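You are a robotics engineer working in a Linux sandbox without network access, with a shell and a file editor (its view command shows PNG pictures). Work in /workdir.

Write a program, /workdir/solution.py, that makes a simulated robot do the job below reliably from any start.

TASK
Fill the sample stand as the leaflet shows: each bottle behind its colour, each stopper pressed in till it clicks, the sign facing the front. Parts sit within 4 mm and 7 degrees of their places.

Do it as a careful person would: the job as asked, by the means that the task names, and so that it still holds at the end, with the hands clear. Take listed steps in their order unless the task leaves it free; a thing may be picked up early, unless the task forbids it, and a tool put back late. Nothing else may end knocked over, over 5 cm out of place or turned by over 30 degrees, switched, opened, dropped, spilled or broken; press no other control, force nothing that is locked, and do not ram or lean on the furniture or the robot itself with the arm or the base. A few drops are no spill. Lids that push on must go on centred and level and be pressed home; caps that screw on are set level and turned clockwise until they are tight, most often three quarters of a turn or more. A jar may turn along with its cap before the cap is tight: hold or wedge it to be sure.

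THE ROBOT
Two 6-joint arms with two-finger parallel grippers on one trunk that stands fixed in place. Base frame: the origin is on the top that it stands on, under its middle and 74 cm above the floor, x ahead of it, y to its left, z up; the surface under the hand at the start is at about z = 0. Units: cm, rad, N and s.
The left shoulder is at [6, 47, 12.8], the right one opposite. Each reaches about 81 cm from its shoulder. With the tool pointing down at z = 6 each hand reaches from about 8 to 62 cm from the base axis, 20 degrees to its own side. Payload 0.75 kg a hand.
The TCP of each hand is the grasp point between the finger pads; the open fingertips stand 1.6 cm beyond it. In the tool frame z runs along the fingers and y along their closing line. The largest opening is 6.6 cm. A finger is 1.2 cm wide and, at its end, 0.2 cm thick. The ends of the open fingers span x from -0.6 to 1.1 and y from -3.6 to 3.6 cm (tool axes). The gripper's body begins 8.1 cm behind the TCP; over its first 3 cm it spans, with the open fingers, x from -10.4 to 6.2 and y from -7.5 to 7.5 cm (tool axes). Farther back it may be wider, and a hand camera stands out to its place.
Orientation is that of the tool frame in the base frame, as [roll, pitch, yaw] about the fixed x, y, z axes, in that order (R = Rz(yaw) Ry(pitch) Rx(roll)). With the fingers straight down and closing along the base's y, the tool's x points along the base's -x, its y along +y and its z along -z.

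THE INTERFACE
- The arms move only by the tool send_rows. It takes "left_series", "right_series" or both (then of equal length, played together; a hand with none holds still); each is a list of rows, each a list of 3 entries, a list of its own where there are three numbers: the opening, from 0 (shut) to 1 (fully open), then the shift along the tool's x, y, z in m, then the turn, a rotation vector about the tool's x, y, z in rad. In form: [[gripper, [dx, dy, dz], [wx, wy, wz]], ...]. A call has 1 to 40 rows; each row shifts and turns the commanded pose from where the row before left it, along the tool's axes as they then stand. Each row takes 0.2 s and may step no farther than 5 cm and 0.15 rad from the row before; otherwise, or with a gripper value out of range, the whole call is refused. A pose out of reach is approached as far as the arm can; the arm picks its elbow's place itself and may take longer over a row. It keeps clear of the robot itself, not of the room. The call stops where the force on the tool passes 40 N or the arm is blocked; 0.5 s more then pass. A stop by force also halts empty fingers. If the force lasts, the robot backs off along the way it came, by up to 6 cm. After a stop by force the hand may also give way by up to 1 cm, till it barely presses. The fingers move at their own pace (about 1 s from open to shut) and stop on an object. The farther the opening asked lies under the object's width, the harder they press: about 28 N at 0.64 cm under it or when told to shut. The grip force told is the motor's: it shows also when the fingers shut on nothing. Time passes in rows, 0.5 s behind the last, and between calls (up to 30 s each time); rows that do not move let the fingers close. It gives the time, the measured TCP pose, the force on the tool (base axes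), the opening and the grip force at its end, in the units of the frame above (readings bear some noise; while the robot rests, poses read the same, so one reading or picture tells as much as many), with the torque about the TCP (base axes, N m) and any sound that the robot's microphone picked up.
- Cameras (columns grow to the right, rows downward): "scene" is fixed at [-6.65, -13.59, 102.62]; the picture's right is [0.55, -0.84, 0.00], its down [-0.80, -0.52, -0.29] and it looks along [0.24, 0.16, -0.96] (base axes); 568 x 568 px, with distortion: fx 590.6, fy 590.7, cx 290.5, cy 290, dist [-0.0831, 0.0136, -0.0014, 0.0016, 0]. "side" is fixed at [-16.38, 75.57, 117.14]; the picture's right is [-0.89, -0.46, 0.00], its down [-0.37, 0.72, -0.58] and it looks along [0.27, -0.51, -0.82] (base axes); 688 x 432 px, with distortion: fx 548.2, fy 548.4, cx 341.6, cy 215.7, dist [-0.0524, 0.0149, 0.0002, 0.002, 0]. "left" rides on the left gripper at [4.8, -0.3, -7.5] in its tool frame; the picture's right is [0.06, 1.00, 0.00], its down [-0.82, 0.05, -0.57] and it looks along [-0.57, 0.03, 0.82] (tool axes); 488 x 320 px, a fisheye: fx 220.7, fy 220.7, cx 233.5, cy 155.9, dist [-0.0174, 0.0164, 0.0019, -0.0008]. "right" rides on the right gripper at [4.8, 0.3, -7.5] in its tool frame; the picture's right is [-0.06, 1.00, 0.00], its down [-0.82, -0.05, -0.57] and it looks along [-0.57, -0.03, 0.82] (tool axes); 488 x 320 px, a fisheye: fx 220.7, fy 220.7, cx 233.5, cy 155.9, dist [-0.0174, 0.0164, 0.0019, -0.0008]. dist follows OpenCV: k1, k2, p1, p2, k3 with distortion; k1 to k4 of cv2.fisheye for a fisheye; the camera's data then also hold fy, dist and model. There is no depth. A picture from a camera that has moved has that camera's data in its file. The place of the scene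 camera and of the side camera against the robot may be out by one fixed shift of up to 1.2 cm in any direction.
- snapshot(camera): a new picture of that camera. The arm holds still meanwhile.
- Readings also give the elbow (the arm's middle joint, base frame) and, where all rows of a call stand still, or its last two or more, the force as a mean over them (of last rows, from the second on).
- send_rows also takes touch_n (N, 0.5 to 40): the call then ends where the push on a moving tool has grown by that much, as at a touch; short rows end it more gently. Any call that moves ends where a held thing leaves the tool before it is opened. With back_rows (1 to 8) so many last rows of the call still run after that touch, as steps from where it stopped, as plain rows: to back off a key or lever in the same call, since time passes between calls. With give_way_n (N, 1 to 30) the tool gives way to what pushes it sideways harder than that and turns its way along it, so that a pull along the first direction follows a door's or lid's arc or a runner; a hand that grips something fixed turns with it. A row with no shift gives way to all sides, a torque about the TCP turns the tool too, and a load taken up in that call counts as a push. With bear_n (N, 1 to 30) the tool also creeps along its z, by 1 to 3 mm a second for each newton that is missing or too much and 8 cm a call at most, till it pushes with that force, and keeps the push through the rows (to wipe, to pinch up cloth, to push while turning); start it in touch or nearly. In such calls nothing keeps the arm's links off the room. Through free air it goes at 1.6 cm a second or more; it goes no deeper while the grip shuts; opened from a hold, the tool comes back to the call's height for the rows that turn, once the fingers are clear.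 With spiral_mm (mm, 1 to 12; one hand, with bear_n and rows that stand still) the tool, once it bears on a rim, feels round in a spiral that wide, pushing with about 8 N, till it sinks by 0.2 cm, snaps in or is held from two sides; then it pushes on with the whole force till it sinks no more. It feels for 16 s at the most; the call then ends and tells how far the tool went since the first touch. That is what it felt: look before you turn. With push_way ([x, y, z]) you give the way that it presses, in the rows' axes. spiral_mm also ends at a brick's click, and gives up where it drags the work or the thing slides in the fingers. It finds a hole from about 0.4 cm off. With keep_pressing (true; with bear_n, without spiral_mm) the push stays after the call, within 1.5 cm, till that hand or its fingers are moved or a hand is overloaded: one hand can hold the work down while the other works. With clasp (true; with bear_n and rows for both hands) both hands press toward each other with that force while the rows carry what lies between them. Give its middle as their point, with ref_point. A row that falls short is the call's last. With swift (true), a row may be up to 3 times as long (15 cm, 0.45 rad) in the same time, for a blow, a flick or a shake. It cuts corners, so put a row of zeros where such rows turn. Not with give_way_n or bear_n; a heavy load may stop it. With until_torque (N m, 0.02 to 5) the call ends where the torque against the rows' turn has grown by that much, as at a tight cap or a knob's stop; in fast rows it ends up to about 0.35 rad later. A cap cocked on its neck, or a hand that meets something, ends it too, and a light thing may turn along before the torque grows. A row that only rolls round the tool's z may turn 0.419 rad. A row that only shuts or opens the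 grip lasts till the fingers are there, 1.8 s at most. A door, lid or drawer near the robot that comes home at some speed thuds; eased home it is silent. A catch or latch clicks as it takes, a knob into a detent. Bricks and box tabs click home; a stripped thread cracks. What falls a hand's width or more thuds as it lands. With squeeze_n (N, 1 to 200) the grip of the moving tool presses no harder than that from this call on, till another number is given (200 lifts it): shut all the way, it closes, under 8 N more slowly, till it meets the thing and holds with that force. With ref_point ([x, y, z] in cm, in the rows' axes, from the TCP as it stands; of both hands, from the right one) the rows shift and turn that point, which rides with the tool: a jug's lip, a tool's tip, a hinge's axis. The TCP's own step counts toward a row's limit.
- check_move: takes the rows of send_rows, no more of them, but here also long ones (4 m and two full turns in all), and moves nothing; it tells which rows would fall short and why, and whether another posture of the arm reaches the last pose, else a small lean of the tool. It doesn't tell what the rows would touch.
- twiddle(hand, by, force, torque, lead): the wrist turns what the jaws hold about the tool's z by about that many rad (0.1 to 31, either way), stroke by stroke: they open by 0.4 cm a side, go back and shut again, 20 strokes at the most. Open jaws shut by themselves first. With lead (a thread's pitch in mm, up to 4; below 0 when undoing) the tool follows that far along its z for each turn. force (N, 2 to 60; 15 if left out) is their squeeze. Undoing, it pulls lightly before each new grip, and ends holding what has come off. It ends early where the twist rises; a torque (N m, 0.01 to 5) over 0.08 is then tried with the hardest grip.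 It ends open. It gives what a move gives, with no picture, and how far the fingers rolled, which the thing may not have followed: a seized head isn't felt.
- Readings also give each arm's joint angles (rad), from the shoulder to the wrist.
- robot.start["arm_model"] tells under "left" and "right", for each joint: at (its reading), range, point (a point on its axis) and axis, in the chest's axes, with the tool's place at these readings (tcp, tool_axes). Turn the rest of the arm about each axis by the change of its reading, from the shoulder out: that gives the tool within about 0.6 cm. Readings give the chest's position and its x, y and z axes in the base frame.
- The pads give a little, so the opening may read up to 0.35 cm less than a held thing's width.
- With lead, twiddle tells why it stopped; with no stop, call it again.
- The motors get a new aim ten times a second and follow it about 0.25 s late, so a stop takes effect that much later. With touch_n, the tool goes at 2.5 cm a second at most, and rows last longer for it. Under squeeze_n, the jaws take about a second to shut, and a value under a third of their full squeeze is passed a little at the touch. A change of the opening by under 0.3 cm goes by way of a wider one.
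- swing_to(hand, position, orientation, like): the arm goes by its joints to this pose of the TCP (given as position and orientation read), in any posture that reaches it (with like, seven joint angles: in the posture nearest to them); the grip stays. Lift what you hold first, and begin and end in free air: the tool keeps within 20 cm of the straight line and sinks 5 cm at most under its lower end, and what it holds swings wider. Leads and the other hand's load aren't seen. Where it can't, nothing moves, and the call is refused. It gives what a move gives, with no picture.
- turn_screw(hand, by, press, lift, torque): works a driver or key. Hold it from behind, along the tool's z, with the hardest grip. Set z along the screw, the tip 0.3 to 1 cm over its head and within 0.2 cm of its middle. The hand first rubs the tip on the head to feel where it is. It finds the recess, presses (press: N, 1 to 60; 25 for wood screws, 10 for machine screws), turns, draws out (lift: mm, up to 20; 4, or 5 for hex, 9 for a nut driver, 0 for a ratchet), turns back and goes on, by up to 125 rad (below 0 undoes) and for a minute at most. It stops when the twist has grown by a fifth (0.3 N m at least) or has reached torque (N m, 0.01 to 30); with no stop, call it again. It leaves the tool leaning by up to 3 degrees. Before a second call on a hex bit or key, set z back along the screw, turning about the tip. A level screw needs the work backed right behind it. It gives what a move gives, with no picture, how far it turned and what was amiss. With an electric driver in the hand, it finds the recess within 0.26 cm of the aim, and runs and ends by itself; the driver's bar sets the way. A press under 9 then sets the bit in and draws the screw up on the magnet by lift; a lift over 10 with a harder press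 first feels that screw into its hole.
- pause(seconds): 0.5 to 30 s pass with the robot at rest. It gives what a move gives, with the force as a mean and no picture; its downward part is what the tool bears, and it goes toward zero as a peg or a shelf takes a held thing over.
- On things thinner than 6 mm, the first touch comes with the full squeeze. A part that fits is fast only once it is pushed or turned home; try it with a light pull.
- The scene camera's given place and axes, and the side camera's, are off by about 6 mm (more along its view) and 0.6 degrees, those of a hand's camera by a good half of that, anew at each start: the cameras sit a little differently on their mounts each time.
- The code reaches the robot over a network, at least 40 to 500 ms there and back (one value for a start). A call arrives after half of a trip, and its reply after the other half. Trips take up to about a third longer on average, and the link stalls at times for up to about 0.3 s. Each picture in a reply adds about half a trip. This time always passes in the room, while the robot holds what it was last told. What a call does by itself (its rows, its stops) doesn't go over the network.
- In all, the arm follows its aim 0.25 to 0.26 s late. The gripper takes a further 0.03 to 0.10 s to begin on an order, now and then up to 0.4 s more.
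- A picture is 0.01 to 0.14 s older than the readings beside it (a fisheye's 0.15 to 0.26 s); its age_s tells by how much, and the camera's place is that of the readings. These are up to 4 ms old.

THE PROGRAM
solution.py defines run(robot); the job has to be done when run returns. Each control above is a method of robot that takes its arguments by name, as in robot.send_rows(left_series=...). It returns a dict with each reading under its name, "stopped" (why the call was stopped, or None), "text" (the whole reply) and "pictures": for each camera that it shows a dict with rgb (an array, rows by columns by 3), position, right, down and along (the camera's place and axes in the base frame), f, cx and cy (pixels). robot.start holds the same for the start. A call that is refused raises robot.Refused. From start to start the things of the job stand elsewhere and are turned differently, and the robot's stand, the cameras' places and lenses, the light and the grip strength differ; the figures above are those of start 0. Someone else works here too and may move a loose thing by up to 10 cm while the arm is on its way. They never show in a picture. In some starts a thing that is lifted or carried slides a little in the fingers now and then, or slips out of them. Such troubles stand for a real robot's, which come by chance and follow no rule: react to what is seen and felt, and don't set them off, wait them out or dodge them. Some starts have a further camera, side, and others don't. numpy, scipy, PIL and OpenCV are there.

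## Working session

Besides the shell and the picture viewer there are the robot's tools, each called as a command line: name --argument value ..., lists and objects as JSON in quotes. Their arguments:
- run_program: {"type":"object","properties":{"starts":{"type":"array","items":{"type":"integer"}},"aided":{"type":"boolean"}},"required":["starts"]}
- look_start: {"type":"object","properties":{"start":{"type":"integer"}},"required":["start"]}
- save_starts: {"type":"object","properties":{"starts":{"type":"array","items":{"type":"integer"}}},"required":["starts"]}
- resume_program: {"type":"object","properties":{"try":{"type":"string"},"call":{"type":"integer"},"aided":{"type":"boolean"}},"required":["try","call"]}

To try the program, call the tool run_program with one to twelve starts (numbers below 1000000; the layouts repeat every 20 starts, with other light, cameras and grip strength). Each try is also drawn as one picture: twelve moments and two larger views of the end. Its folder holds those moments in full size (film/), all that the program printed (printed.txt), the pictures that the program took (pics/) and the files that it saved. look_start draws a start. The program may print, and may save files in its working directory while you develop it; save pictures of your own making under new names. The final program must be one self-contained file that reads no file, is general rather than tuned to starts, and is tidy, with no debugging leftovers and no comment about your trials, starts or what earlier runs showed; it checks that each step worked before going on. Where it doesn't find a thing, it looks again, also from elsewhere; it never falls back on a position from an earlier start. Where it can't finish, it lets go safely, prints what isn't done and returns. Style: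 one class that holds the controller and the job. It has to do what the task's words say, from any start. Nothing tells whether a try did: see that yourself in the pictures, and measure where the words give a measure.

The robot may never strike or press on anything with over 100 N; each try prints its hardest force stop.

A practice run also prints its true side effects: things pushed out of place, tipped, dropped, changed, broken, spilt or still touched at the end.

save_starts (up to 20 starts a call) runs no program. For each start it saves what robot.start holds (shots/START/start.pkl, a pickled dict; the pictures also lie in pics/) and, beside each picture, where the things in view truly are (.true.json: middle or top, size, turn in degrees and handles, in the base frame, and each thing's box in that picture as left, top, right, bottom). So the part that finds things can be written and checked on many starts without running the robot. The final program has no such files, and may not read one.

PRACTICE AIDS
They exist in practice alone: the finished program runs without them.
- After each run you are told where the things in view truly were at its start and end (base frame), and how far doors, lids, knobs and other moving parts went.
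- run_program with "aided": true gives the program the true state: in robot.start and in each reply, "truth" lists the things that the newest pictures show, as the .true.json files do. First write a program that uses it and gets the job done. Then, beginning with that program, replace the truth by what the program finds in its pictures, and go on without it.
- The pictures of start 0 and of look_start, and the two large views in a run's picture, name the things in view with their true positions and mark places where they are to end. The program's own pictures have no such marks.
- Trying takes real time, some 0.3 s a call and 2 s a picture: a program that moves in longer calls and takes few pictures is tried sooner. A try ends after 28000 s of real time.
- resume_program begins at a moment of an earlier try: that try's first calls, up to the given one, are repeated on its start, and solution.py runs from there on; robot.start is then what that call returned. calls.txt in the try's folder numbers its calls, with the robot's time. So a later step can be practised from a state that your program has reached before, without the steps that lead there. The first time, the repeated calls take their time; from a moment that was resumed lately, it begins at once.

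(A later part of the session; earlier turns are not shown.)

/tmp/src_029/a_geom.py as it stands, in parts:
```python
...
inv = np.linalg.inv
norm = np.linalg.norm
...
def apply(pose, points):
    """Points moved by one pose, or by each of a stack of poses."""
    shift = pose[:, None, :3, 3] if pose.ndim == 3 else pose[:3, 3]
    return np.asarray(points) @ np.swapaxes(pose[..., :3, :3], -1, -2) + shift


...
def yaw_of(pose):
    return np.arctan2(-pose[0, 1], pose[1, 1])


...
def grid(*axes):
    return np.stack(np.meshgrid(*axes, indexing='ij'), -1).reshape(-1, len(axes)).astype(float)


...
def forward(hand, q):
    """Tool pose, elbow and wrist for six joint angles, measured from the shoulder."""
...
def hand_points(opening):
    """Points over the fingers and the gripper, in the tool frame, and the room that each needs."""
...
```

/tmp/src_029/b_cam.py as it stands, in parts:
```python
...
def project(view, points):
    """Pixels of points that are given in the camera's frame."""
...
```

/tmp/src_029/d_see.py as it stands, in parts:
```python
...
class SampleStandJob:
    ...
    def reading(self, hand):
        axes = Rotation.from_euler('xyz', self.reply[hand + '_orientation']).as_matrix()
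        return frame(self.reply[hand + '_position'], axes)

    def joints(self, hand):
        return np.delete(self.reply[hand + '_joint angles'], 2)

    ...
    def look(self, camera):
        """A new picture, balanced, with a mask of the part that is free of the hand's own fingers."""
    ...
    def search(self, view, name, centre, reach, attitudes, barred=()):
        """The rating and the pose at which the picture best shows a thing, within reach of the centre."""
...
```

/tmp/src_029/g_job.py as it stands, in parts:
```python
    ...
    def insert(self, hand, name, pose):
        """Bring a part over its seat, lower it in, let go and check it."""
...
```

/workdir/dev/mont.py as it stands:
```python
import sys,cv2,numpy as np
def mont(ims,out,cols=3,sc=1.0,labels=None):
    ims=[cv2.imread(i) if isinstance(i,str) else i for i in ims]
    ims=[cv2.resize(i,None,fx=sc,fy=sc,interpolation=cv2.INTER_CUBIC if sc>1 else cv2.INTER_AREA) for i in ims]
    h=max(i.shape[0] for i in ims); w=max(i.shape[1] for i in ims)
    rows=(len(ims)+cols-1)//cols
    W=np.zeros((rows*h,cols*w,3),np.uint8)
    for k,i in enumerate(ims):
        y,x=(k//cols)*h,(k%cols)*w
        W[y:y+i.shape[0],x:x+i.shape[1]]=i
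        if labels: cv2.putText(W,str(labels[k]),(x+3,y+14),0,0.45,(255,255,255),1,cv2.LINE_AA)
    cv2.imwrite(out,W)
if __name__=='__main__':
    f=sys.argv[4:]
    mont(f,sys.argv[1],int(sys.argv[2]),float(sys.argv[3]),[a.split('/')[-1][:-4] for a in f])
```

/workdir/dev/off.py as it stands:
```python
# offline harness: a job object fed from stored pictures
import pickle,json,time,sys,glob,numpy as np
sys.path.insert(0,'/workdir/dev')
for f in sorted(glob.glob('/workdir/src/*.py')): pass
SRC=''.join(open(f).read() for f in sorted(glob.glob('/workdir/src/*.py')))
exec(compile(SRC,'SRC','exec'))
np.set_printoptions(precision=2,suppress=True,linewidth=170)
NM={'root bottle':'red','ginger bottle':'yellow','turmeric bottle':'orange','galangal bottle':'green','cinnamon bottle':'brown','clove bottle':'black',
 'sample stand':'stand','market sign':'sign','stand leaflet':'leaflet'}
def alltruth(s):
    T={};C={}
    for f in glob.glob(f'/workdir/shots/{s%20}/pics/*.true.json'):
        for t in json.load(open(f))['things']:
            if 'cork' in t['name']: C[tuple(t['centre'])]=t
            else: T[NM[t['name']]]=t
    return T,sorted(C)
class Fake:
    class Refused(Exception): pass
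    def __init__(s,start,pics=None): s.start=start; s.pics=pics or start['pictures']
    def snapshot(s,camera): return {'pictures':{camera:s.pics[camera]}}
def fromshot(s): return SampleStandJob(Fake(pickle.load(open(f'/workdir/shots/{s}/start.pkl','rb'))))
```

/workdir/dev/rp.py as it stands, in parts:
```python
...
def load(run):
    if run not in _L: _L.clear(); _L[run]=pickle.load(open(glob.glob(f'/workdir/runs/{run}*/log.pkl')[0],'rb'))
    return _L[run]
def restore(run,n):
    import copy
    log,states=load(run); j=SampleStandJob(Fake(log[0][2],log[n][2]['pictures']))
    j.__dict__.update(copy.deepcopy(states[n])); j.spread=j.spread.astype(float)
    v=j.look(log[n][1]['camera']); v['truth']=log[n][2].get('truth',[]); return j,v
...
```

```bash
cd /workdir; sed -n '/^\[475\]/,/^\[481\]/p' runs/030_start312/out.txt | cut -c1-170 | head -30; echo ...; sed -n '/^\[97[0-9]\]/,/^\[1051\]/p' runs/030_start312/out.txt | cut -c1-170 | head -60; for s in 316; do echo "=== $s"; grep -E "FORCED|TROUBLE|RESTING|true |SET_DOWN|DISLODGE" runs/030_start$s/out.txt | cut -c1-125 | sed 's/ views score//; s/ bottle//; s/cork stopper/cork/' | awk '{k=$2 $3 $4 $5; c[k]++; if(c[k]<=3) print}' | head -70; done
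```

```text
[475] FORCED DROP black at [47.74 12.56 20.35]
[475] TROUBLE black has slipped out of the fingers
[475] RECOVER t=1094.0
[477] FETCH black t=1097.0
[479]     l black ok 23/0.46 d=0.28   err [1.3 -2.62 -2.88] tilt 0.6/0
[479] FETCH yellow t=1103.8
[482]     r yellow ok 36/0.86 39/0.81 d=0.03   err [-0.0 0.89 0.0] tilt 90.0/90
[482] GRASP right yellow [15.77 -2.92 2.7 -0.01 0.0] t=1124.0
[485]   settled in 2 [0.04 -0.01 0.1]
[486]     r yellow ok 40/0.71 39/0.70 d=0.01   err [0.0 0.89 0.01] tilt 90.0/90
[487]   lowered right 0.09 F [0.9 1.4 1.9]
[489] DELIVER right yellow t=1143.7
[489] SET_DOWN right yellow t=1143.7
[491]     r yellow ok 40/0.78 36/0.71 20/0.36 40/0.78 25/0.46 26/0.52 28/0.57 39/0.78 11/0.25 22/0.42 d=0.08   err [-0.02 0.95 -0.16] tilt 92.3/90
[493]   settled in 2 [-0.04 0.04 0.01]
     [494] stopped in row 7 (right hand): touch
[494]   lowered right -0.01 F [0.5 2.2 2.7]
[494] RELEASE right yellow t=1153.6
[504]   RESTING yellow near [13.31 -2.99 1.7] 3 views score 87.81 [13.26 -2.99 1.7 90.0 180.0]
[504]      true ginger bottle [13.3 -3.9 1.7] 90 92.0
[504]     r yellow ok 43/0.67 d=0.11   err [0.07 0.92 -0.0] tilt 90.0/90
[504] FETCH yellow t=1172.1
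[506]     r yellow ok 41/0.80 45/0.83 d=0.04   err [0.03 0.91 -0.0] tilt 90.0/90
[506] GRASP right yellow [15.7 -2.98 2.7 0.0 0.0] t=1182.5
[509]   settled in 2 [0.08 0.06 0.02]
[510]     r yellow ok 41/0.73 40/0.71 d=0.02   err [0.02 0.9 0.01] tilt 89.8/90
[511]   lowered right -0.01 F [0.3 1.3 1.4]
[513] DELIVER right yellow t=1202.8
[513] SET_DOWN right yellow t=1202.8
[515]     r yellow ok 45/0.90 43/0.86 20/0.37 32/0.65 34/0.65 25/0.50 27/0.55 43/0.84 14/0.29 31/0.62 d=0.12   err [-0.06 0.86 -0.1] tilt 91.3/90
...
[973] FETCH stopper 6 t=2322.9
[977]     l stopper 6 ok 40/1.00 40/1.00 d=0.09   err [-0.11 0.91 -0.0] tilt 0.0/0
[977]     l yellow ok 50/0.75 48/0.72 d=0.02   err [-0.08 0.87 0.03] tilt 89.4/90
[977] GRASP left stopper 6 [12.02 5.92 3.08 -1.83 0.2] t=2345.0
[980]   settled in 2 [0.01 -0.08 -0.0]
[981]     l stopper 6 ok 40/1.00 40/1.00 d=0.02   err [-0.08 0.9 -0.0] tilt 0.0/0
[982]   lowered left -0.07 F [-0.4 0.4 2.3]
[984] DELIVER left stopper 6 t=2361.0
[986]     l stand ok 45/0.82 d=0.01   err [-0.11 1.04 0.0] tilt 0.1/0 dyaw 0.4
[986]     l black FAIL 36/0.35 d=0.00   err [1.26 -2.7 -2.87] tilt 0.6/0
[986]     l stopper 6 ok 23/0.96 24/1.00 23/0.96 22/0.92 0/0.00 10/0.45 24/1.00 23/1.00 19/0.79 23/0.88 d=0.06   err [-0.19 1.08 -0.03] tilt 1.7/1
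[986] INSERT left stopper 6 [47.49 13.73 11.25 -0.1 0.21] t=2366.0
[989]   settled in 3 [-0.01 0.02 -0.04]
[990]     l stand FAIL 28/0.78 d=0.00   err [-0.11 1.04 0.0] tilt 0.1/0 dyaw 0.4
[990]     l black ok 31/0.48 d=0.08   err [1.23 -2.71 -2.79] tilt 0.5/0
[990]     l stopper 6 ok 24/1.00 24/1.00 11/0.42 23/0.96 24/1.00 24/1.00 24/1.00 22/0.96 20/0.83 22/0.85 d=0.00   err [-0.11 1.08 -0.12] tilt 0.6/1
[990]   OVER stopper 6 est miss [0.08 0.02 1.97] rel err [0.35 4.0 2.67]
[991]   lowered left -0.26 F [0.6 0.0 1.9]
     [993] the left tool went since the first touch: [-0.04, 0.0, -2.4] | stopped in row 8 (left hand): it sank and bears again, or is held from two sides
[995]     l stand ok 41/1.00 d=0.00   err [-0.12 1.04 0.0] tilt 0.1/0 dyaw 0.4
[995]     l black FAIL 23/0.29 d=0.00   err [4.93 -9.3 3.61] tilt 0.5/90
[995]     l stopper 6 ok 24/1.00 24/1.00 24/1.00 24/1.00 24/1.00 0/0.00 22/0.96 22/1.00 18/0.72 24/0.92 d=0.03   err [-0.08 1.11 -0.1] tilt 0.6/1
[998]   settled in 3 [-0.06 -0.01 0.22]
[999]     l stand ok 36/1.00 d=0.00   err [-0.12 1.04 0.0] tilt 0.1/0 dyaw 0.4
[999]     l black ok 28/0.44 d=0.09   err [4.85 -9.28 3.57] tilt 0.4/90
[999]     l stopper 6 ok 23/0.96 24/1.00 24/1.00 23/0.96 24/1.00 23/0.96 24/1.00 23/1.00 20/0.83 23/0.92 d=0.01   err [-0.14 1.13 -0.07] tilt 0.5/1
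[999]   OVER stopper 6 est miss [0.01 -0.04 2.37] rel err [-0.24 11.54 -3.62]
[1000]   lowered left -0.18 F [-0.5 0.0 1.5]
     [1002] the left tool went since the first touch: [-0.03, 0.01, -2.45] | stopped in row 8 (left hand): it sank and bears again, or is held from two sides
[1004]     l stand ok 45/0.98 d=0.02   err [-0.12 1.05 0.0] tilt 0.1/0 dyaw 0.4
[1004]     l black ok 32/0.44 d=0.06   err [4.83 -9.23 3.58] tilt 0.4/90
[1004]     l stopper 6 ok 24/1.00 24/1.00 24/1.00 24/1.00 24/1.00 24/1.00 24/1.00 23/1.00 19/0.79 22/0.88 d=0.01   err [-0.1 1.1 -0.15] tilt 2.7/2
[1007]   settled in 3 [0.01 0.03 0.21]
[1008]     l stand ok 35/1.00 d=0.01   err [-0.13 1.06 0.0] tilt 0.1/0 dyaw 0.5
[1008]     l black ok 32/0.48 d=0.02   err [4.83 -9.22 3.59] tilt 0.4/90
[1008]     l stopper 6 ok 24/1.00 24/1.00 24/1.00 23/0.96 24/1.00 24/1.00 24/1.00 23/1.00 19/0.79 24/0.96 d=0.00   err [-0.08 1.13 -0.1] tilt 0.8/1
[1008]   OVER stopper 6 est miss [0.02 0.01 2.31] rel err [-0.18 11.46 -3.67]
[1010]   lowered left -0.37 F [0.8 -0.2 2.4]
     [1012] the left tool went since the first touch: [0.18, -0.04, -2.78] | stopped in row 8 (left hand): it sank and bears again, or is held from two sides
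[1014]     l stand ok 42/1.00 d=0.01   err [-0.13 1.05 0.0] tilt 0.1/0 dyaw 0.5
[1014]     l black ok 35/0.43 d=0.01   err [4.83 -9.24 3.6] tilt 0.4/90
[1014]     l stopper 6 ok 23/0.96 23/0.96 23/0.92 23/0.96 23/0.96 0/0.00 22/0.96 22/0.96 17/0.68 23/0.92 d=0.01   err [-0.1 1.16 -0.1] tilt 0.5/1
[1014] TROUBLE stopper 6 does not go in
[1014] RECOVER t=2433.9
[1016] DELIVER left stopper 6 t=2438.4
[1018]     l stand ok 61/0.98 d=0.01   err [-0.11 1.04 0.0] tilt 0.1/0 dyaw 0.4
[1018]     l black FAIL 30/0.30 d=0.00   err [4.84 -9.25 3.6] tilt 0.4/90
[1018]     l stopper 6 ok 22/0.92 22/0.92 12/0.46 17/0.74 0/0.00 11/0.50 22/0.92 22/0.92 15/0.62 24/0.92 d=0.00   err [-0.14 1.11 -0.08] tilt 0.3/1
[1018] INSERT left stopper 6 [47.35 13.85 11.26 0.43 0.21] t=2441.4
[1022]   settled in 4 [0.01 -0.0 0.49]
[1023]     l stand ok 67/0.99 d=0.01   err [-0.11 1.04 0.0] tilt 0.1/0 dyaw 0.4
[1023]     l black FAIL 18/0.29 d=0.00   err [4.85 -9.25 3.6] tilt 0.4/90
[1023]     l stopper 6 ok 24/1.00 24/1.00 24/1.00 24/1.00 24/1.00 0/0.00 23/1.00 23/1.00 14/0.58 24/0.96 d=0.00   err [-0.15 1.08 -0.09] tilt 0.8/1
[1023]   OVER stopper 6 est miss [0.01 -0.01 2.61] rel err [-0.28 11.48 -3.68]
[1024]   lowered left 0.13 F [0.1 -0.9 2.2]
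     [1026] the left tool went since the first touch: [0.19, -0.09, -0.12]
[1028]     l stand ok 53/0.96 d=0.07   err [-0.14 1.02 0.0] tilt 0.1/0 dyaw 0.2
[1028]     l black FAIL 22/0.26 d=0.00   err [4.93 -9.31 3.6] tilt 0.4/90
[1028]     l stopper 6 ok 24/1.00 23/0.96 23/0.96 24/1.00 24/1.00 8/0.36 23/1.00 23/1.00 18/0.75 23/0.92 d=0.01   err [-0.21 1.16 -0.1] tilt 0.7/0
[1031]   settled in 3 [-0.06 -0.0 0.24]
=== 316
[32] FORCED DROP red at [37.59 29.18 20.03]
[32] TROUBLE red has slipped out of the fingers
[43]   RESTING red near [33.32 27.22 1.7] 3 52.73 [33.27 27.15 1.7 90.0 -60.0]
[43]      true root [32.3 27.9 1.7] 90 -156.0
[43] DISLODGE red t=144.8
[49]   RESTING red near [33.03 27.06 1.71] 3 52.8 [33.28 27.14 1.7 90.0 -60.0]
[49]      true root [32.3 27.9 1.7] 90 -156.0
[49] TROUBLE red is out of reach
[52] DISLODGE red t=166.9
[58]   RESTING red near [33.05 27.06 1.7] 3 51.29 [33.3 27.13 1.7 90.0 -60.0]
[58]      true root [32.3 27.9 1.7] 90 -156.0
[58] TROUBLE red is out of reach
[61] DISLODGE red t=187.1
[67]   RESTING red near [33.02 27.01 1.69] 3 52.85 [33.27 27.08 1.7 90.0 -60.0]
[67] TROUBLE red is out of reach
[70] DISLODGE red t=207.8
[76]   RESTING red near [33.02 26.98 1.7] 3 51.39 [33.27 27.06 1.7 90.0 -60.0]
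[79] DISLODGE red t=229.4
[85]   RESTING red near [33.09 27.0 1.7] 3 52.31 [33.34 26.93 1.7 90.0 -60.0]
[88] DISLODGE red t=250.9
[94]   RESTING red near [33.14 26.92 1.7] 3 52.75 [33.39 27.0 1.7 90.0 -60.0]
[152] FORCED DROP green at [30.91 -2.45 20.02]
[152] TROUBLE green has slipped out of the fingers
[192] TROUBLE black is no longer where it was
[202]   RESTING black near [39.13 22.02 1.7] 3 36.46 [39.28 22.12 1.7 90.0 -90.0]
[202]      true clove [38.3 23.3 1.7] 90 174.0
[211] SET_DOWN left black t=540.1
[227]   RESTING black near [14.6 -1.43 1.7] 3 35.02 [14.27 -1.18 1.7 90.0 75.0]
[227]      true clove [13.6 -0.4 1.7] 90 -23.0
[238] SET_DOWN left black t=633.9
[252] TROUBLE the right arm was stopped: out of reach
[255] TROUBLE the right arm was stopped: out of reach
[258] TROUBLE the right arm was stopped: out of reach
[331] FORCED DROP stopper 1 at [31.23 4.78 16.75]
[331] TROUBLE stopper 1 has slipped out of the fingers
[343]   RESTING stopper 1 near [39.7 23.42 1.35] 3 118.59 [41.0 22.16 1.35 90.0 120.0]
[343]      true cork [40.1 23.2 1.4] 91 -156.0
[343] DISLODGE stopper 1 t=894.7
[349]   RESTING stopper 1 near [40.96 22.14 1.34] 3 117.28 [41.06 22.08 1.35 90.0 120.0]
[349]      true cork [40.1 23.2 1.4] 91 -156.0
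[361]   RESTING stopper 1 near [34.87 25.83 1.35] 3 37.0 [39.9 22.7 1.44 59.01 15.0]
[361]      true cork [40.1 23.2 1.4] 91 -156.0
[367] TROUBLE stopper 1 is not under the fingers
[411] TROUBLE stopper 1 does not go in
[413] TROUBLE the left hand finds no free way
[415] TROUBLE the left hand finds no free way
[416] TROUBLE the left hand finds no free way
[417] SET_DOWN left stopper 1 t=1119.5
[432]      true cork [13.9 10.3 1.3] 91 136.0
[559] TROUBLE stopper 4 does not go in
[591] TROUBLE stopper 4 does not go in
[621] TROUBLE stopper 4 does not go in
[764] SET_DOWN right stopper 4 t=2079.3
[783] FORCED DROP stopper 5 at [29.47 -13.06 17.33]
[783] TROUBLE stopper 5 has slipped out of the fingers
[794]   RESTING stopper 5 near [23.5 -9.82 1.3] 3 90.3 [23.08 -9.46 1.35 90.0 -75.0]
[794]      true cork [22.3 -8.5 1.3] 58 4.0
[794] DISLODGE stopper 5 t=2165.5
[800]   RESTING stopper 5 near [23.07 -9.4 1.36] 3 88.87 [23.24 -9.48 1.44 59.01 -75.0]
[800]      true cork [22.3 -8.5 1.3] 58 4.0
[812]   RESTING stopper 5 near [21.33 -16.44 1.43] 3 -14.91 [26.32 -11.42 1.44 59.01 60.0]
[820]      true cork [22.3 -8.5 1.3] 58 4.0
[820] DISLODGE stopper 5 t=2254.4
[846] DISLODGE stopper 5 t=2342.8
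[872] DISLODGE stopper 5 t=2430.4
[898] DISLODGE stopper 5 t=2517.3
[924] DISLODGE stopper 5 t=2605.1
[950] DISLODGE stopper 5 t=2695.1
[975] DISLODGE stopper 5 t=2785.1
[1001] DISLODGE stopper 5 t=2876.9
```

```bash
cd /workdir; python dev/rp.py 030 1 0 030_start312/857: 030_start312/859: 030_start312/861: 030_start313/297: 030_start313/299: 030_start313/301: 030_start316/796: 030_start316/800: 030_start316/812: ; sed -n '/^\[800\]/,/^\[821\]/p' runs/030_start316/out.txt | cut -c1-170 | head -40; sed -n '/^\[286\]/,/^\[292\]/p' runs/030_start313/out.txt | cut -c1-170 | head
```

```text
[800]   RESTING stopper 5 near [23.07 -9.4 1.36] 3 views score 88.87 [23.24 -9.48 1.44 59.01 -75.0]
[800]      true cork stopper [22.3 -8.5 1.3] 58 4.0
[800]     r stopper 5 ok 40/1.00 d=0.04   err [0.9 -0.99 0.13] tilt 59.1/58
[803]   settled in 2 [0.07 0.01 0.09]
[804]   lowered right -0.04 F [-0.1 0.6 2.2]
[812]   RESTING stopper 5 near [21.33 -16.44 1.43] 3 views score -14.91 [26.32 -11.42 1.44 59.01 60.0]
[812] FETCH stopper 5 t=2220.8
[812] SEEK stopper 5 t=2220.8
[814]    LOOSE galangal bottle [14.7 -21.9 1.7] 90
[814]    LOOSE cork stopper [22.3 -8.5 1.3] 58
[814]    LOOSE cork stopper [16.9 0.9 1.3] 0
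[814]    LOOSE cork stopper [13.9 10.3 1.3] 91
[814]       search stand 0.82 [30.85 -3.66 -85.11]
[814]     s stand ok 303/0.94 303/0.94 d=0.00   err [0.86 -1.01 -0.0] tilt 0.2/0 dyaw -0.1
[814]       search tray 0.72 [24.15 -33.07 90.6]
[814]       search stopper 5 0.78 [23.5 -9.82 2.86]
[814]       search stopper 5 0.28 [19.98 -20.53 -117.88]
[814]       search stopper 5 0.27 [23.33 14.97 -61.43]
[814]       search stopper 5 0.31 [15.2 -22.5 -3.55]
[814]       search stopper 5 0.27 [10.82 -22.94 -1.43]
[814]       search stopper 5 0.25 [31.82 -38.88 0.74]
[814]       search stopper 5 0.78 [21.54 -9.81 -4.3]
[814]       search stopper 5 0.64 [22.88 8.42 -62.12]
[814]       search stopper 5 0.61 [21.06 11.86 -25.02]
[820]   RESTING stopper 5 near [23.5 -9.82 1.3] 3 views score 87.93 [23.2 -9.47 1.35 90.0 -90.0]
[820]      true cork stopper [22.3 -8.5 1.3] 58 4.0
[820]     r stopper 5 ok 25/0.62 d=0.05   err [0.91 -0.92 0.06] tilt 89.7/58
[820] FETCH stopper 5 t=2254.4
[820] DISLODGE stopper 5 t=2254.4
[826]   RESTING stopper 5 near [23.21 -9.42 1.36] 3 views score 86.23 [23.24 -9.36 1.35 90.0 -75.0]
[826]      true cork stopper [22.3 -8.5 1.3] 58 4.0
[826]     r stopper 5 ok 27/0.68 d=0.12   err [0.83 -0.83 0.06] tilt 89.7/58
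[829]   settled in 2 [-0.05 -0.0 0.01]
[830]   lowered right -0.03 F [0.4 1.0 1.6]
[838]   RESTING stopper 5 near [21.27 -16.29 1.36] 3 views score -16.99 [26.31 -11.34 1.44 59.01 0.0]
[838] FETCH stopper 5 t=2309.2
[838] SEEK stopper 5 t=2309.2
[840]    LOOSE galangal bottle [14.7 -21.9 1.7] 90
[840]    LOOSE cork stopper [22.3 -8.5 1.3] 58
[840]    LOOSE cork stopper [16.9 0.9 1.3] 0
[286]   lowered left 0.04 F [0.9 -0.5 2.6]
[288] DELIVER left black t=683.8
[288] SET_DOWN left black t=683.8
     [289] heard: thud
[289] TROUBLE black has slipped out of the fingers
[289] RECOVER t=689.4
[292] FETCH black t=694.3
```

View /workdir/v/a.png

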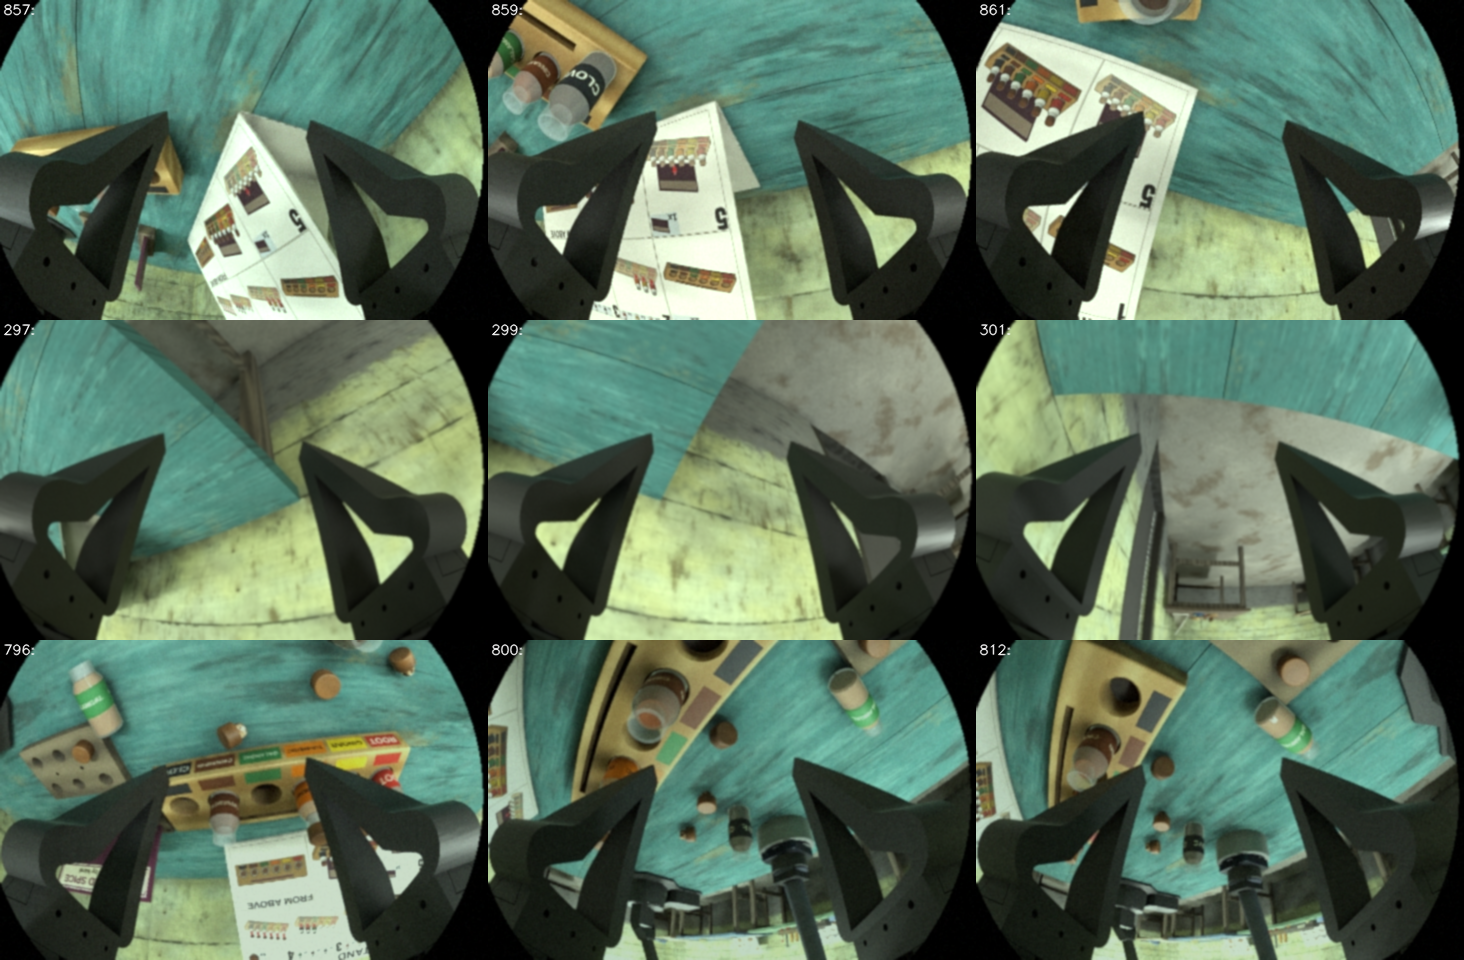

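```bash
cd /workdir; python - <<'E'
import glob,re,collections
T=collections.defaultdict(list)
for f in sorted(glob.glob('runs/030*/out.txt')):
    L=open(f).read().split('\n')
    for i,l in enumerate(L):
        m=re.search(r'RESTING (\w+)( \d)? near .* score (\S+) \[(\S+) (\S+)',l)
        if not m or float(m[3])<20: continue
        k=i+1; true=False
        while ' true ' in L[k]:
            c=re.search(r'\[([-\d.]+) ([-\d.]+) ',L[k][6:]); true|=abs(float(c[1])-float(m[4]))<2 and abs(float(c[2])-float(m[5]))<2; k+=1
        e=re.search(r'(ok|FAIL) (\S+)',L[k]); 
        key=(f[-11:-8],m[1],round(float(m[4])/2),round(float(m[5])/2))
        T[m[1]=='stopper',true].append((key,f'{float(m[3]):.0f}:{e[1][0]}{e[2]}'))
for k,v in T.items(): 
    seen=collections.Counter(); o=[]
    for key,s in v:
        seen[key]+=1
        if seen[key]<=2: o.append(s)
    print(k,' '.join(o))
# shares of seated bottles after release
S=[]
for f in sorted(glob.glob('runs/027*/out.txt')+glob.glob('runs/030*/out.txt')):
    L=open(f).read().split('\n')
    for i,l in enumerate(L):
        m=re.search(r'RELEASE \w+ (red|yellow|orange|green|brown|black) stand',l)
        if m:
            for x in L[i+1:i+8]:
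                e=re.search(m[1]+r' (ok|FAIL) (\d+)/(\S+)',x)
                if e: S.append((float(e[3]),int(e[2]),m[1])); break
print(len(S),sorted(S)[:15])
E
grep -A6 "FORCED DROP green" runs/030_start316/out.txt | cut -c1-150
```

```text
(False, True) 69:o40/0.62 73:o40/0.62 78:o46/0.72 87:o41/0.64 89:o41/0.64 88:o43/0.67 76:o50/0.78 85:o44/0.69 50:o38/0.79 65:o45/0.67 62:o53/0.83 63:o46/0.72 60:o54/0.84 53:o29/0.71 53:o29/0.69 52:o27/0.66 36:o52/0.81 35:o44/0.66 45:o106/0.88 37:o101/0.85 36:o51/0.78 35:o44/0.66 35:o43/0.64 34:o48/0.75 85:o42/0.63 71:o48/0.75 69:o50/0.78 75:o74/0.61 63:o44/0.71 64:o49/0.77 67:o38/0.59 69:o34/0.52 70:o33/0.52 40:o39/0.61
(True, True) 115:o40/1.00 128:o34/0.85 128:o35/0.88 101:o38/0.95 111:o38/0.95 105:o28/0.70 80:o30/0.75 82:o38/0.95 107:o34/0.85 105:o40/1.00 88:o40/1.00 105:o40/1.00 119:o36/0.90 117:o33/0.87 37:F16/0.40 102:o32/0.84 90:o25/0.62 89:o40/1.00 97:o34/0.89 80:F10/0.33 65:o27/0.96 62:F7/0.29 81:o28/0.70
(True, False) 34:F6/0.15 35:F9/0.23
(False, False) 46:F8/0.12 46:F9/0.14
113 [(0.0, 0, 'brown'), (0.0, 0, 'red'), (0.48, 13, 'yellow'), (0.55, 44, 'orange'), (0.56, 45, 'yellow'), (0.6, 57, 'yellow'), (0.63, 61, 'yellow'), (0.64, 61, 'yellow'), (0.65, 52, 'yellow'), (0.65, 62, 'red'), (0.65, 63, 'yellow'), (0.65, 64, 'orange'), (0.65, 64, 'red'), (0.66, 63, 'yellow'), (0.66, 64, 'yellow')]
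[152] FORCED DROP green at [30.91 -2.45 20.02]
[152] TROUBLE green has slipped out of the fingers
[152] RECOVER t=387.7
[155] FETCH green t=393.3
[158]     r green ok 23/0.46 d=0.17   err [16.54 17.6 3.65] tilt 0.4/90
[158]     r brown ok 43/0.72 d=0.01   err [0.89 -1.05 -0.0] tilt 0.0/0
[158] FETCH brown t=409.2
```

```bash
cd /workdir; sed -n '/^\[238\]/,/^\[262\]/p' runs/030_start316/out.txt | cut -c1-330 | head -40; grep -h "out of reach" runs/030*/out.txt runs/027*/out.txt | grep -v TROUBLE | cut -c1-260 | head; sed -n '/^\[367\]/,/^\[412\]/p' runs/030_start316/out.txt | cut -c1-200 | head -50
```

```text
[238] DELIVER left black t=633.9
[238] SET_DOWN left black t=633.9
[241]     l black ok 34/0.74 22/0.48 19/0.38 13/0.29 30/0.68 16/0.31 33/0.73 30/0.67 14/0.27 13/0.35 d=0.08   err [1.05 -0.83 -0.07] tilt 2.0/2
[243]   settled in 2 [-0.14 0.04 0.06]
     [244] stopped in row 7 (left hand): touch
[244]   lowered left -0.08 F [-0.7 -1.1 1.8]
[244] RELEASE left black t=653.5
[248] FETCH black t=661.1
     [252] right hand out of reach, approached as far as the arm can: row 6 (row 6: the arm would meet the robot's body; short by 1.5 cm and 0.017 rad)
[252] TROUBLE the right arm was stopped: out of reach
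[252] RECOVER t=682.6
[254] FETCH black t=685.0
     [255] right hand out of reach, approached as far as the arm can: row 2 (row 2: the arm would meet the robot's body; short by 2.0 cm and 0.017 rad)
[255] TROUBLE the right arm was stopped: out of reach
[255] RECOVER t=687.0
[257] FETCH black t=689.4
     [258] right hand out of reach, approached as far as the arm can: row 2 (row 2: the arm would meet the robot's body; short by 2.1 cm and 0.017 rad)
[258] TROUBLE the right arm was stopped: out of reach
[258] RECOVER t=691.4
[260] FETCH black t=693.8
     [261] right hand out of reach, approached as far as the arm can: row 2 (row 2: the arm would meet the robot's body; short by 2.1 cm and 0.017 rad)
[261] TROUBLE the right arm was stopped: out of reach
[261] RECOVER t=695.8
[263] FETCH black t=698.4
     [264] right hand out of reach, approached as far as the arm can: row 2 (row 2: the arm would meet the robot's body; short by 2.0 cm and 0.017 rad)
[264] TROUBLE the right arm was stopped: out of reach
[264] RECOVER t=700.4
[266] FETCH black t=702.8
     [267] right hand out of reach, approached as far as the arm can: row 2 (row 2: the arm would meet the robot's body; short by 2.0 cm and 0.017 rad)
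[267] TROUBLE the right arm was stopped: out of reach
[267] FETCH red t=705.2
[271]     l red ok 39/0.59 39/0.59 d=0.02   err [0.77 -1.07 -0.03] tilt 90.4/90
[271] GRASP left red [33.6 25.7 2.54 -1.13 0.3] t=723.3
[273]   settled in 1 [0.11 0.04 -0.01]
[274]     l red ok 49/0.80 48/0.79 d=0.02   err [0.78 -1.07 -0.02] tilt 90.3/90
[275]   lowered left -0.01 F [1.0 -1.1 1.5]
[277] DELIVER left red t=739.0
[279]     l stand FAIL 16/0.94 d=0.00   err [0.94 -0.99 -0.0] tilt 0.1/0 dyaw 0.4
[279]     l red ok 40/0.82 39/0.80 15/0.29 39/0.80 12/0.29 11/0.23 39/0.80 45/0.92 14/0.29 18/0.40 d=0.10   err [1.11 -0.79 -0.16] tilt 1.5/2
[280]    LOOSE galangal bottle [14.7 -21.9 1.7] 90
     [252] right hand out of reach, approached as far as the arm can: row 6 (row 6: the arm would meet the robot's body; short by 1.5 cm and 0.017 rad)
     [255] right hand out of reach, approached as far as the arm can: row 2 (row 2: the arm would meet the robot's body; short by 2.0 cm and 0.017 rad)
     [258] right hand out of reach, approached as far as the arm can: row 2 (row 2: the arm would meet the robot's body; short by 2.1 cm and 0.017 rad)
     [261] right hand out of reach, approached as far as the arm can: row 2 (row 2: the arm would meet the robot's body; short by 2.1 cm and 0.017 rad)
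     [264] right hand out of reach, approached as far as the arm can: row 2 (row 2: the arm would meet the robot's body; short by 2.0 cm and 0.017 rad)
     [267] right hand out of reach, approached as far as the arm can: row 2 (row 2: the arm would meet the robot's body; short by 2.0 cm and 0.017 rad)
     [298] right hand out of reach, approached as far as the arm can: row 6 (row 6: the arm would meet the robot's body; short by 1.3 cm and 0.017 rad)
     [301] right hand out of reach, approached as far as the arm can: row 2 (row 2: the arm would meet the robot's body; short by 2.1 cm and 0.017 rad)
     [304] right hand out of reach, approached as far as the arm can: row 2 (row 2: the arm would meet the robot's body; short by 2.1 cm and 0.017 rad)
     [307] right hand out of reach, approached as far as the arm can: row 2 (row 2: the arm would meet the robot's body; short by 2.0 cm and 0.017 rad)
[367]     l stopper 1 FAIL 11/0.28 13/0.33 d=0.00   err [0.21 -0.73 0.03] tilt 59.3/91
[367] TROUBLE stopper 1 is not under the fingers
[367] RECOVER t=971.0
[370] FETCH stopper 1 t=977.2
[372]     l stopper 1 ok 20/0.50 20/0.50 d=0.12   err [0.32 -0.78 0.03] tilt 59.3/91
[372] GRASP left stopper 1 [40.51 22.44 2.68 -2.95 0.3] t=980.2
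[374]   settled in 1 [0.1 0.01 -0.04]
[375]     l stopper 1 ok 20/0.50 15/0.38 d=0.06   err [0.33 -0.83 0.03] tilt 59.2/91
[376]   lowered left -0.04 F [0.6 -0.5 1.3]
[378] DELIVER left stopper 1 t=993.5
[381]     l stand ok 95/0.90 d=0.00   err [0.86 -0.96 -0.01] tilt 0.1/0 dyaw 0.5
[381]     l red ok 72/0.71 d=0.05   err [0.82 -0.94 -0.0] tilt 0.1/0
[381]     l stopper 1 FAIL 4/0.20 6/0.22 5/0.19 0/0.00 5/0.19 5/0.22 0/0.00 6/0.30 0/0.00 9/0.47 d=0.00   err [0.88 -0.95 0.23] tilt 1.8/89
[381] INSERT left stopper 1 [30.14 12.24 10.47 1.14 1.34] t=1005.6
[384]   settled in 3 [0.01 0.01 0.02]
[385]     l stand ok 96/0.86 d=0.00   err [0.86 -0.96 -0.01] tilt 0.1/0 dyaw 0.5
[385]     l red ok 49/0.72 d=0.01   err [0.83 -0.95 0.0] tilt 0.1/0
[385]     l stopper 1 FAIL 0/0.00 8/0.30 3/0.11 8/0.40 5/0.19 0/0.00 6/0.27 6/0.30 0/0.00 9/0.47 d=0.00   err [0.92 -0.93 0.23] tilt 0.2/91
[385]   OVER stopper 1 est miss [-0.03 -0.02 2.13] rel err [-0.01 0.09 0.23]
     [386] stopped in row 5 (left hand): touch
     [387] stopped in row 4 (left hand): touch
[387]   lowered left 1.35 F [0.2 0.9 0.7]
     [389] the left tool went since the first touch: [-0.12, -0.1, -0.2]
[391]     l stand ok 97/0.94 d=0.00   err [0.85 -0.96 -0.01] tilt 0.1/0 dyaw 0.5
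[391]     l red ok 52/0.70 d=0.10   err [0.87 -1.06 0.0] tilt 0.1/0
[391]     l stopper 1 FAIL 5/0.25 7/0.26 5/0.19 7/0.35 0/0.00 6/0.27 6/0.24 0/0.00 5/0.22 5/0.26 d=0.00   err [0.79 -0.99 0.12] tilt 1.0/88
[395]   settled in 4 [-0.08 -0.03 -0.05]
[396]     l stand ok 104/0.93 d=0.00   err [0.84 -0.88 -0.01] tilt 0.1/0 dyaw 0.5
[396]     l red ok 50/0.74 d=0.00   err [0.88 -1.05 0.0] tilt 0.1/0
[396]     l stopper 1 FAIL 5/0.23 0/0.00 4/0.14 7/0.37 0/0.00 0/0.00 10/0.48 5/0.25 0/0.00 6/0.32 d=0.00   err [0.81 -0.99 0.14] tilt 0.1/88
[396]   OVER stopper 1 est miss [0.02 -0.08 2.04] rel err [-0.07 -0.06 0.14]
     [397] stopped in row 5 (left hand): touch
     [398] stopped in row 4 (left hand): touch
[398]   lowered left 1.18 F [3.0 -0.3 0.4]
     [400] the left tool went since the first touch: [-0.37, 0.52, -0.25]
[402]     l stand ok 112/0.94 d=0.02   err [0.85 -0.89 -0.01] tilt 0.1/0 dyaw 0.5
[402]     l red ok 44/0.66 d=0.05   err [0.82 -1.01 0.0] tilt 0.1/0
[402]     l stopper 1 FAIL 6/0.27 0/0.00 6/0.21 0/0.00 3/0.12 0/0.00 6/0.25 8/0.40 7/0.29 9/0.47 d=0.00   err [0.79 -1.05 0.06] tilt 1.4/90
[404]   settled in 2 [-0.07 -0.02 -0.03]
[405]     l stand ok 104/0.95 d=0.01   err [0.86 -0.86 -0.01] tilt 0.1/0 dyaw 0.4
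[405]     l red ok 47/0.69 d=0.02   err [0.83 -1.01 0.0] tilt 0.1/0
[405]     l stopper 1 FAIL 6/0.30 6/0.26 4/0.14 0/0.00 7/0.27 0/0.00 0/0.00 7/0.35 0/0.00 8/0.42 d=0.00   err [0.88 -1.03 0.08] tilt 0.1/89
[405]   OVER stopper 1 est miss [0.02 -0.07 2.08] rel err [0.03 0.05 0.08]
     [406] stopped in row 6 (left hand): touch
     [407] stopped in row 3 (left hand): touch
[407]   lowered left 1.19 F [1.2 0.1 0.5]
     [409] the left tool went since the first touch: [0.38, 0.14, -0.03]
[411]     l stand ok 90/0.95 d=0.01   err [0.87 -0.86 -0.01] tilt 0.1/0 dyaw 0.4
[411]     l red ok 47/0.75 d=0.04   err [0.81 -0.95 0.0] tilt 0.1/0
[411]     l stopper 1 FAIL 5/0.23 4/0.17 5/0.17 0/0.00 10/0.37 0/0.00 7/0.35 6/0.30 0/0.00 7/0.37 d=0.00   err [0.8 -1.02 0.09] tilt 1.4/91
```

```bash
cd /workdir; cat > /tmp/a.py <<'E'
exec(open('/workdir/dev/rp.py').read().split("if __name__")[0])
log,states=load('030_start316')
n=max(k for k in states if k<252); j,v=restore('030_start316',n)
for c in (251,252,255,261):
    if log[c][0]!='send_rows': continue
    j.reply=log[c][2]; p=j.reading('right'); q=j.joints('right')
    pts=apply(p,hand_points(6.6)[0]); r=norm(pts[:,:2],axis=1); k=r.argmin()
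    _,e,w=forward('right',q)
    print(c,p[:3,3],'yaw',round(yaw_of(p),2),'z axis',p[:3,2],'nearest to axis',pts[k],hand_points(6.6)[0][k],'elbow',e+j.shoulder['right'],'wrist',w+j.shoulder['right'],q)
    print('  left',j.reading('left')[:3,3])
print(log[252][2]['text'][:400])
print([ (k,np.round(v['position'],1)) for k,v in log[0][2]['pictures'].items()])
E
python /tmp/a.py; python - <<'E'
import sys; sys.path.insert(0,'/workdir/dev')
import cv2,glob
from mont import mont
ims=[cv2.imread('/workdir/start0/pics/000_side.png'),cv2.resize(cv2.imread('/workdir/runs/030_start316/film/03_'+glob.glob('/workdir/runs/030_start316/film/03_*')[0].split('03_')[-1]),(432,432))]
cv2.imwrite('/workdir/v/a.png',cv2.hconcat(ims))
E
```

```text
251 [13.72 -4.8  26.17] yaw 0.06 z axis [ 0.4   0.04 -0.91] nearest to axis [ 2.66  0.   35.17] [  6.2    5.62 -12.5 ] elbow [  5.93 -35.37  41.1 ] wrist [ 5.71 -5.56 44.45] [ 1.58  0.19  1.26 -0.41  1.64  1.48]
  left [23.16 64.66 27.44]
252 [ 1.15 -3.62 26.24] yaw 0.19 z axis [ 0.46  0.09 -0.88] nearest to axis [ 0.2   0.01 35.27] [-4.    3.75 -8.1 ] elbow [  1.48 -33.51  39.88] wrist [-8.   -5.32 43.86] [ 1.9   0.29  1.15 -0.49  1.75  1.63]
  left [23.15 64.66 27.45]
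255 [ 1.09 -3.58 26.7 ] yaw 0.18 z axis [ 0.46  0.08 -0.88] nearest to axis [ 0.17  0.05 35.74] [-4.    3.75 -8.1 ] elbow [  1.41 -33.39  39.81] wrist [-8.09 -5.31 44.41] [ 1.9   0.29  1.12 -0.49  1.77  1.63]
  left [23.13 64.67 27.47]
261 [ 0.79 -3.54 27.7 ] yaw 0.18 z axis [ 0.46  0.09 -0.88] nearest to axis [-0.1   0.04 36.76] [-4.    3.75 -8.1 ] elbow [  1.26 -33.19  39.68] wrist [-8.32 -5.34 45.4 ] [ 1.9   0.3   1.08 -0.49  1.8   1.62]
  left [23.06 64.64 27.51]
t: 682.6
left_position: [23.15, 64.66, 27.45]
left_orientation: [-3.046, -0.068, -2.33]
left_wrist_force: [0.4, 1.5, -0.1]
left_moment: [0.0, -0.01, -0.03]
left_width: 6.59
left_gripper_force: 0.1
left_joint angles: [-0.874, -0.318, 0.0, 1.751, 0.093, 1.782, -0.045]
left_elbow: [3.6, 44.2, 43.19]
right_position: [1.15, -3.62, 26.24]
right_orientation: [-3.142, 0.487, -2.955]
right_wrist_force: [2.
[('scene', array([-21.3,  -9. , 135.5])), ('right', array([ 25.6, -17.9,  34.4])), ('left', array([28. , 13.1, 33.6])), ('side', array([ 46.8, -73. , 116.9]))]
```

View /workdir/v/a.png

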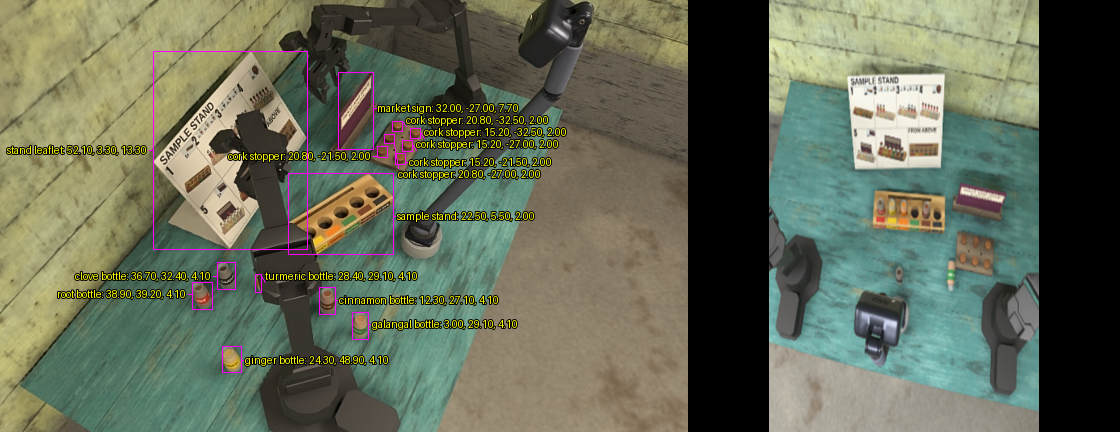

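```bash
cd /workdir; cat > /tmp/a.py <<'E'
exec(open('/workdir/dev/off.py').read())
j=fromshot(0); v=j.look('side')
G=grid(np.arange(-50,20,.25),[0],np.arange(0,100,.25)); P=project(v,apply(inv(v['pose']),G))
for px in ((421,243),(424,222),(470,180),(550,100),(580,45),(545,35),(520,30)):
    print(px,G[norm(P-px,axis=1).argmin()])
E
python /tmp/a.py; grep -n "TRUNK" src/*.py dev/mock.py | cut -c1-160
```

```text
(421, 243) [0. 0. 0.]
(424, 222) [0.25 0.   9.  ]
(470, 180) [-7.25  0.   29.25]
(550, 100) [-16.   0.  55.]
(580, 45) [-17.    0.   66.5]
(545, 35) [-11.75   0.    66.25]
(520, 30) [-8.  0. 66.]
src/a_geom.py:181:TRUNK = post(5.5, 0, 23)
src/d_see.py:162:        return [TRUNK] + [solid for hand in HANDS for solid in moved(flat(*self.shoulder[hand][:2]), base)]
dev/mock.py:62:            if distance(np.r_[xy,1][None],[x for m in s.T if m!=n for x in moved(s.T[m],SOLIDS[KIND[m]])]+[TRUNK]+[x for k in HANDS for x in move
```

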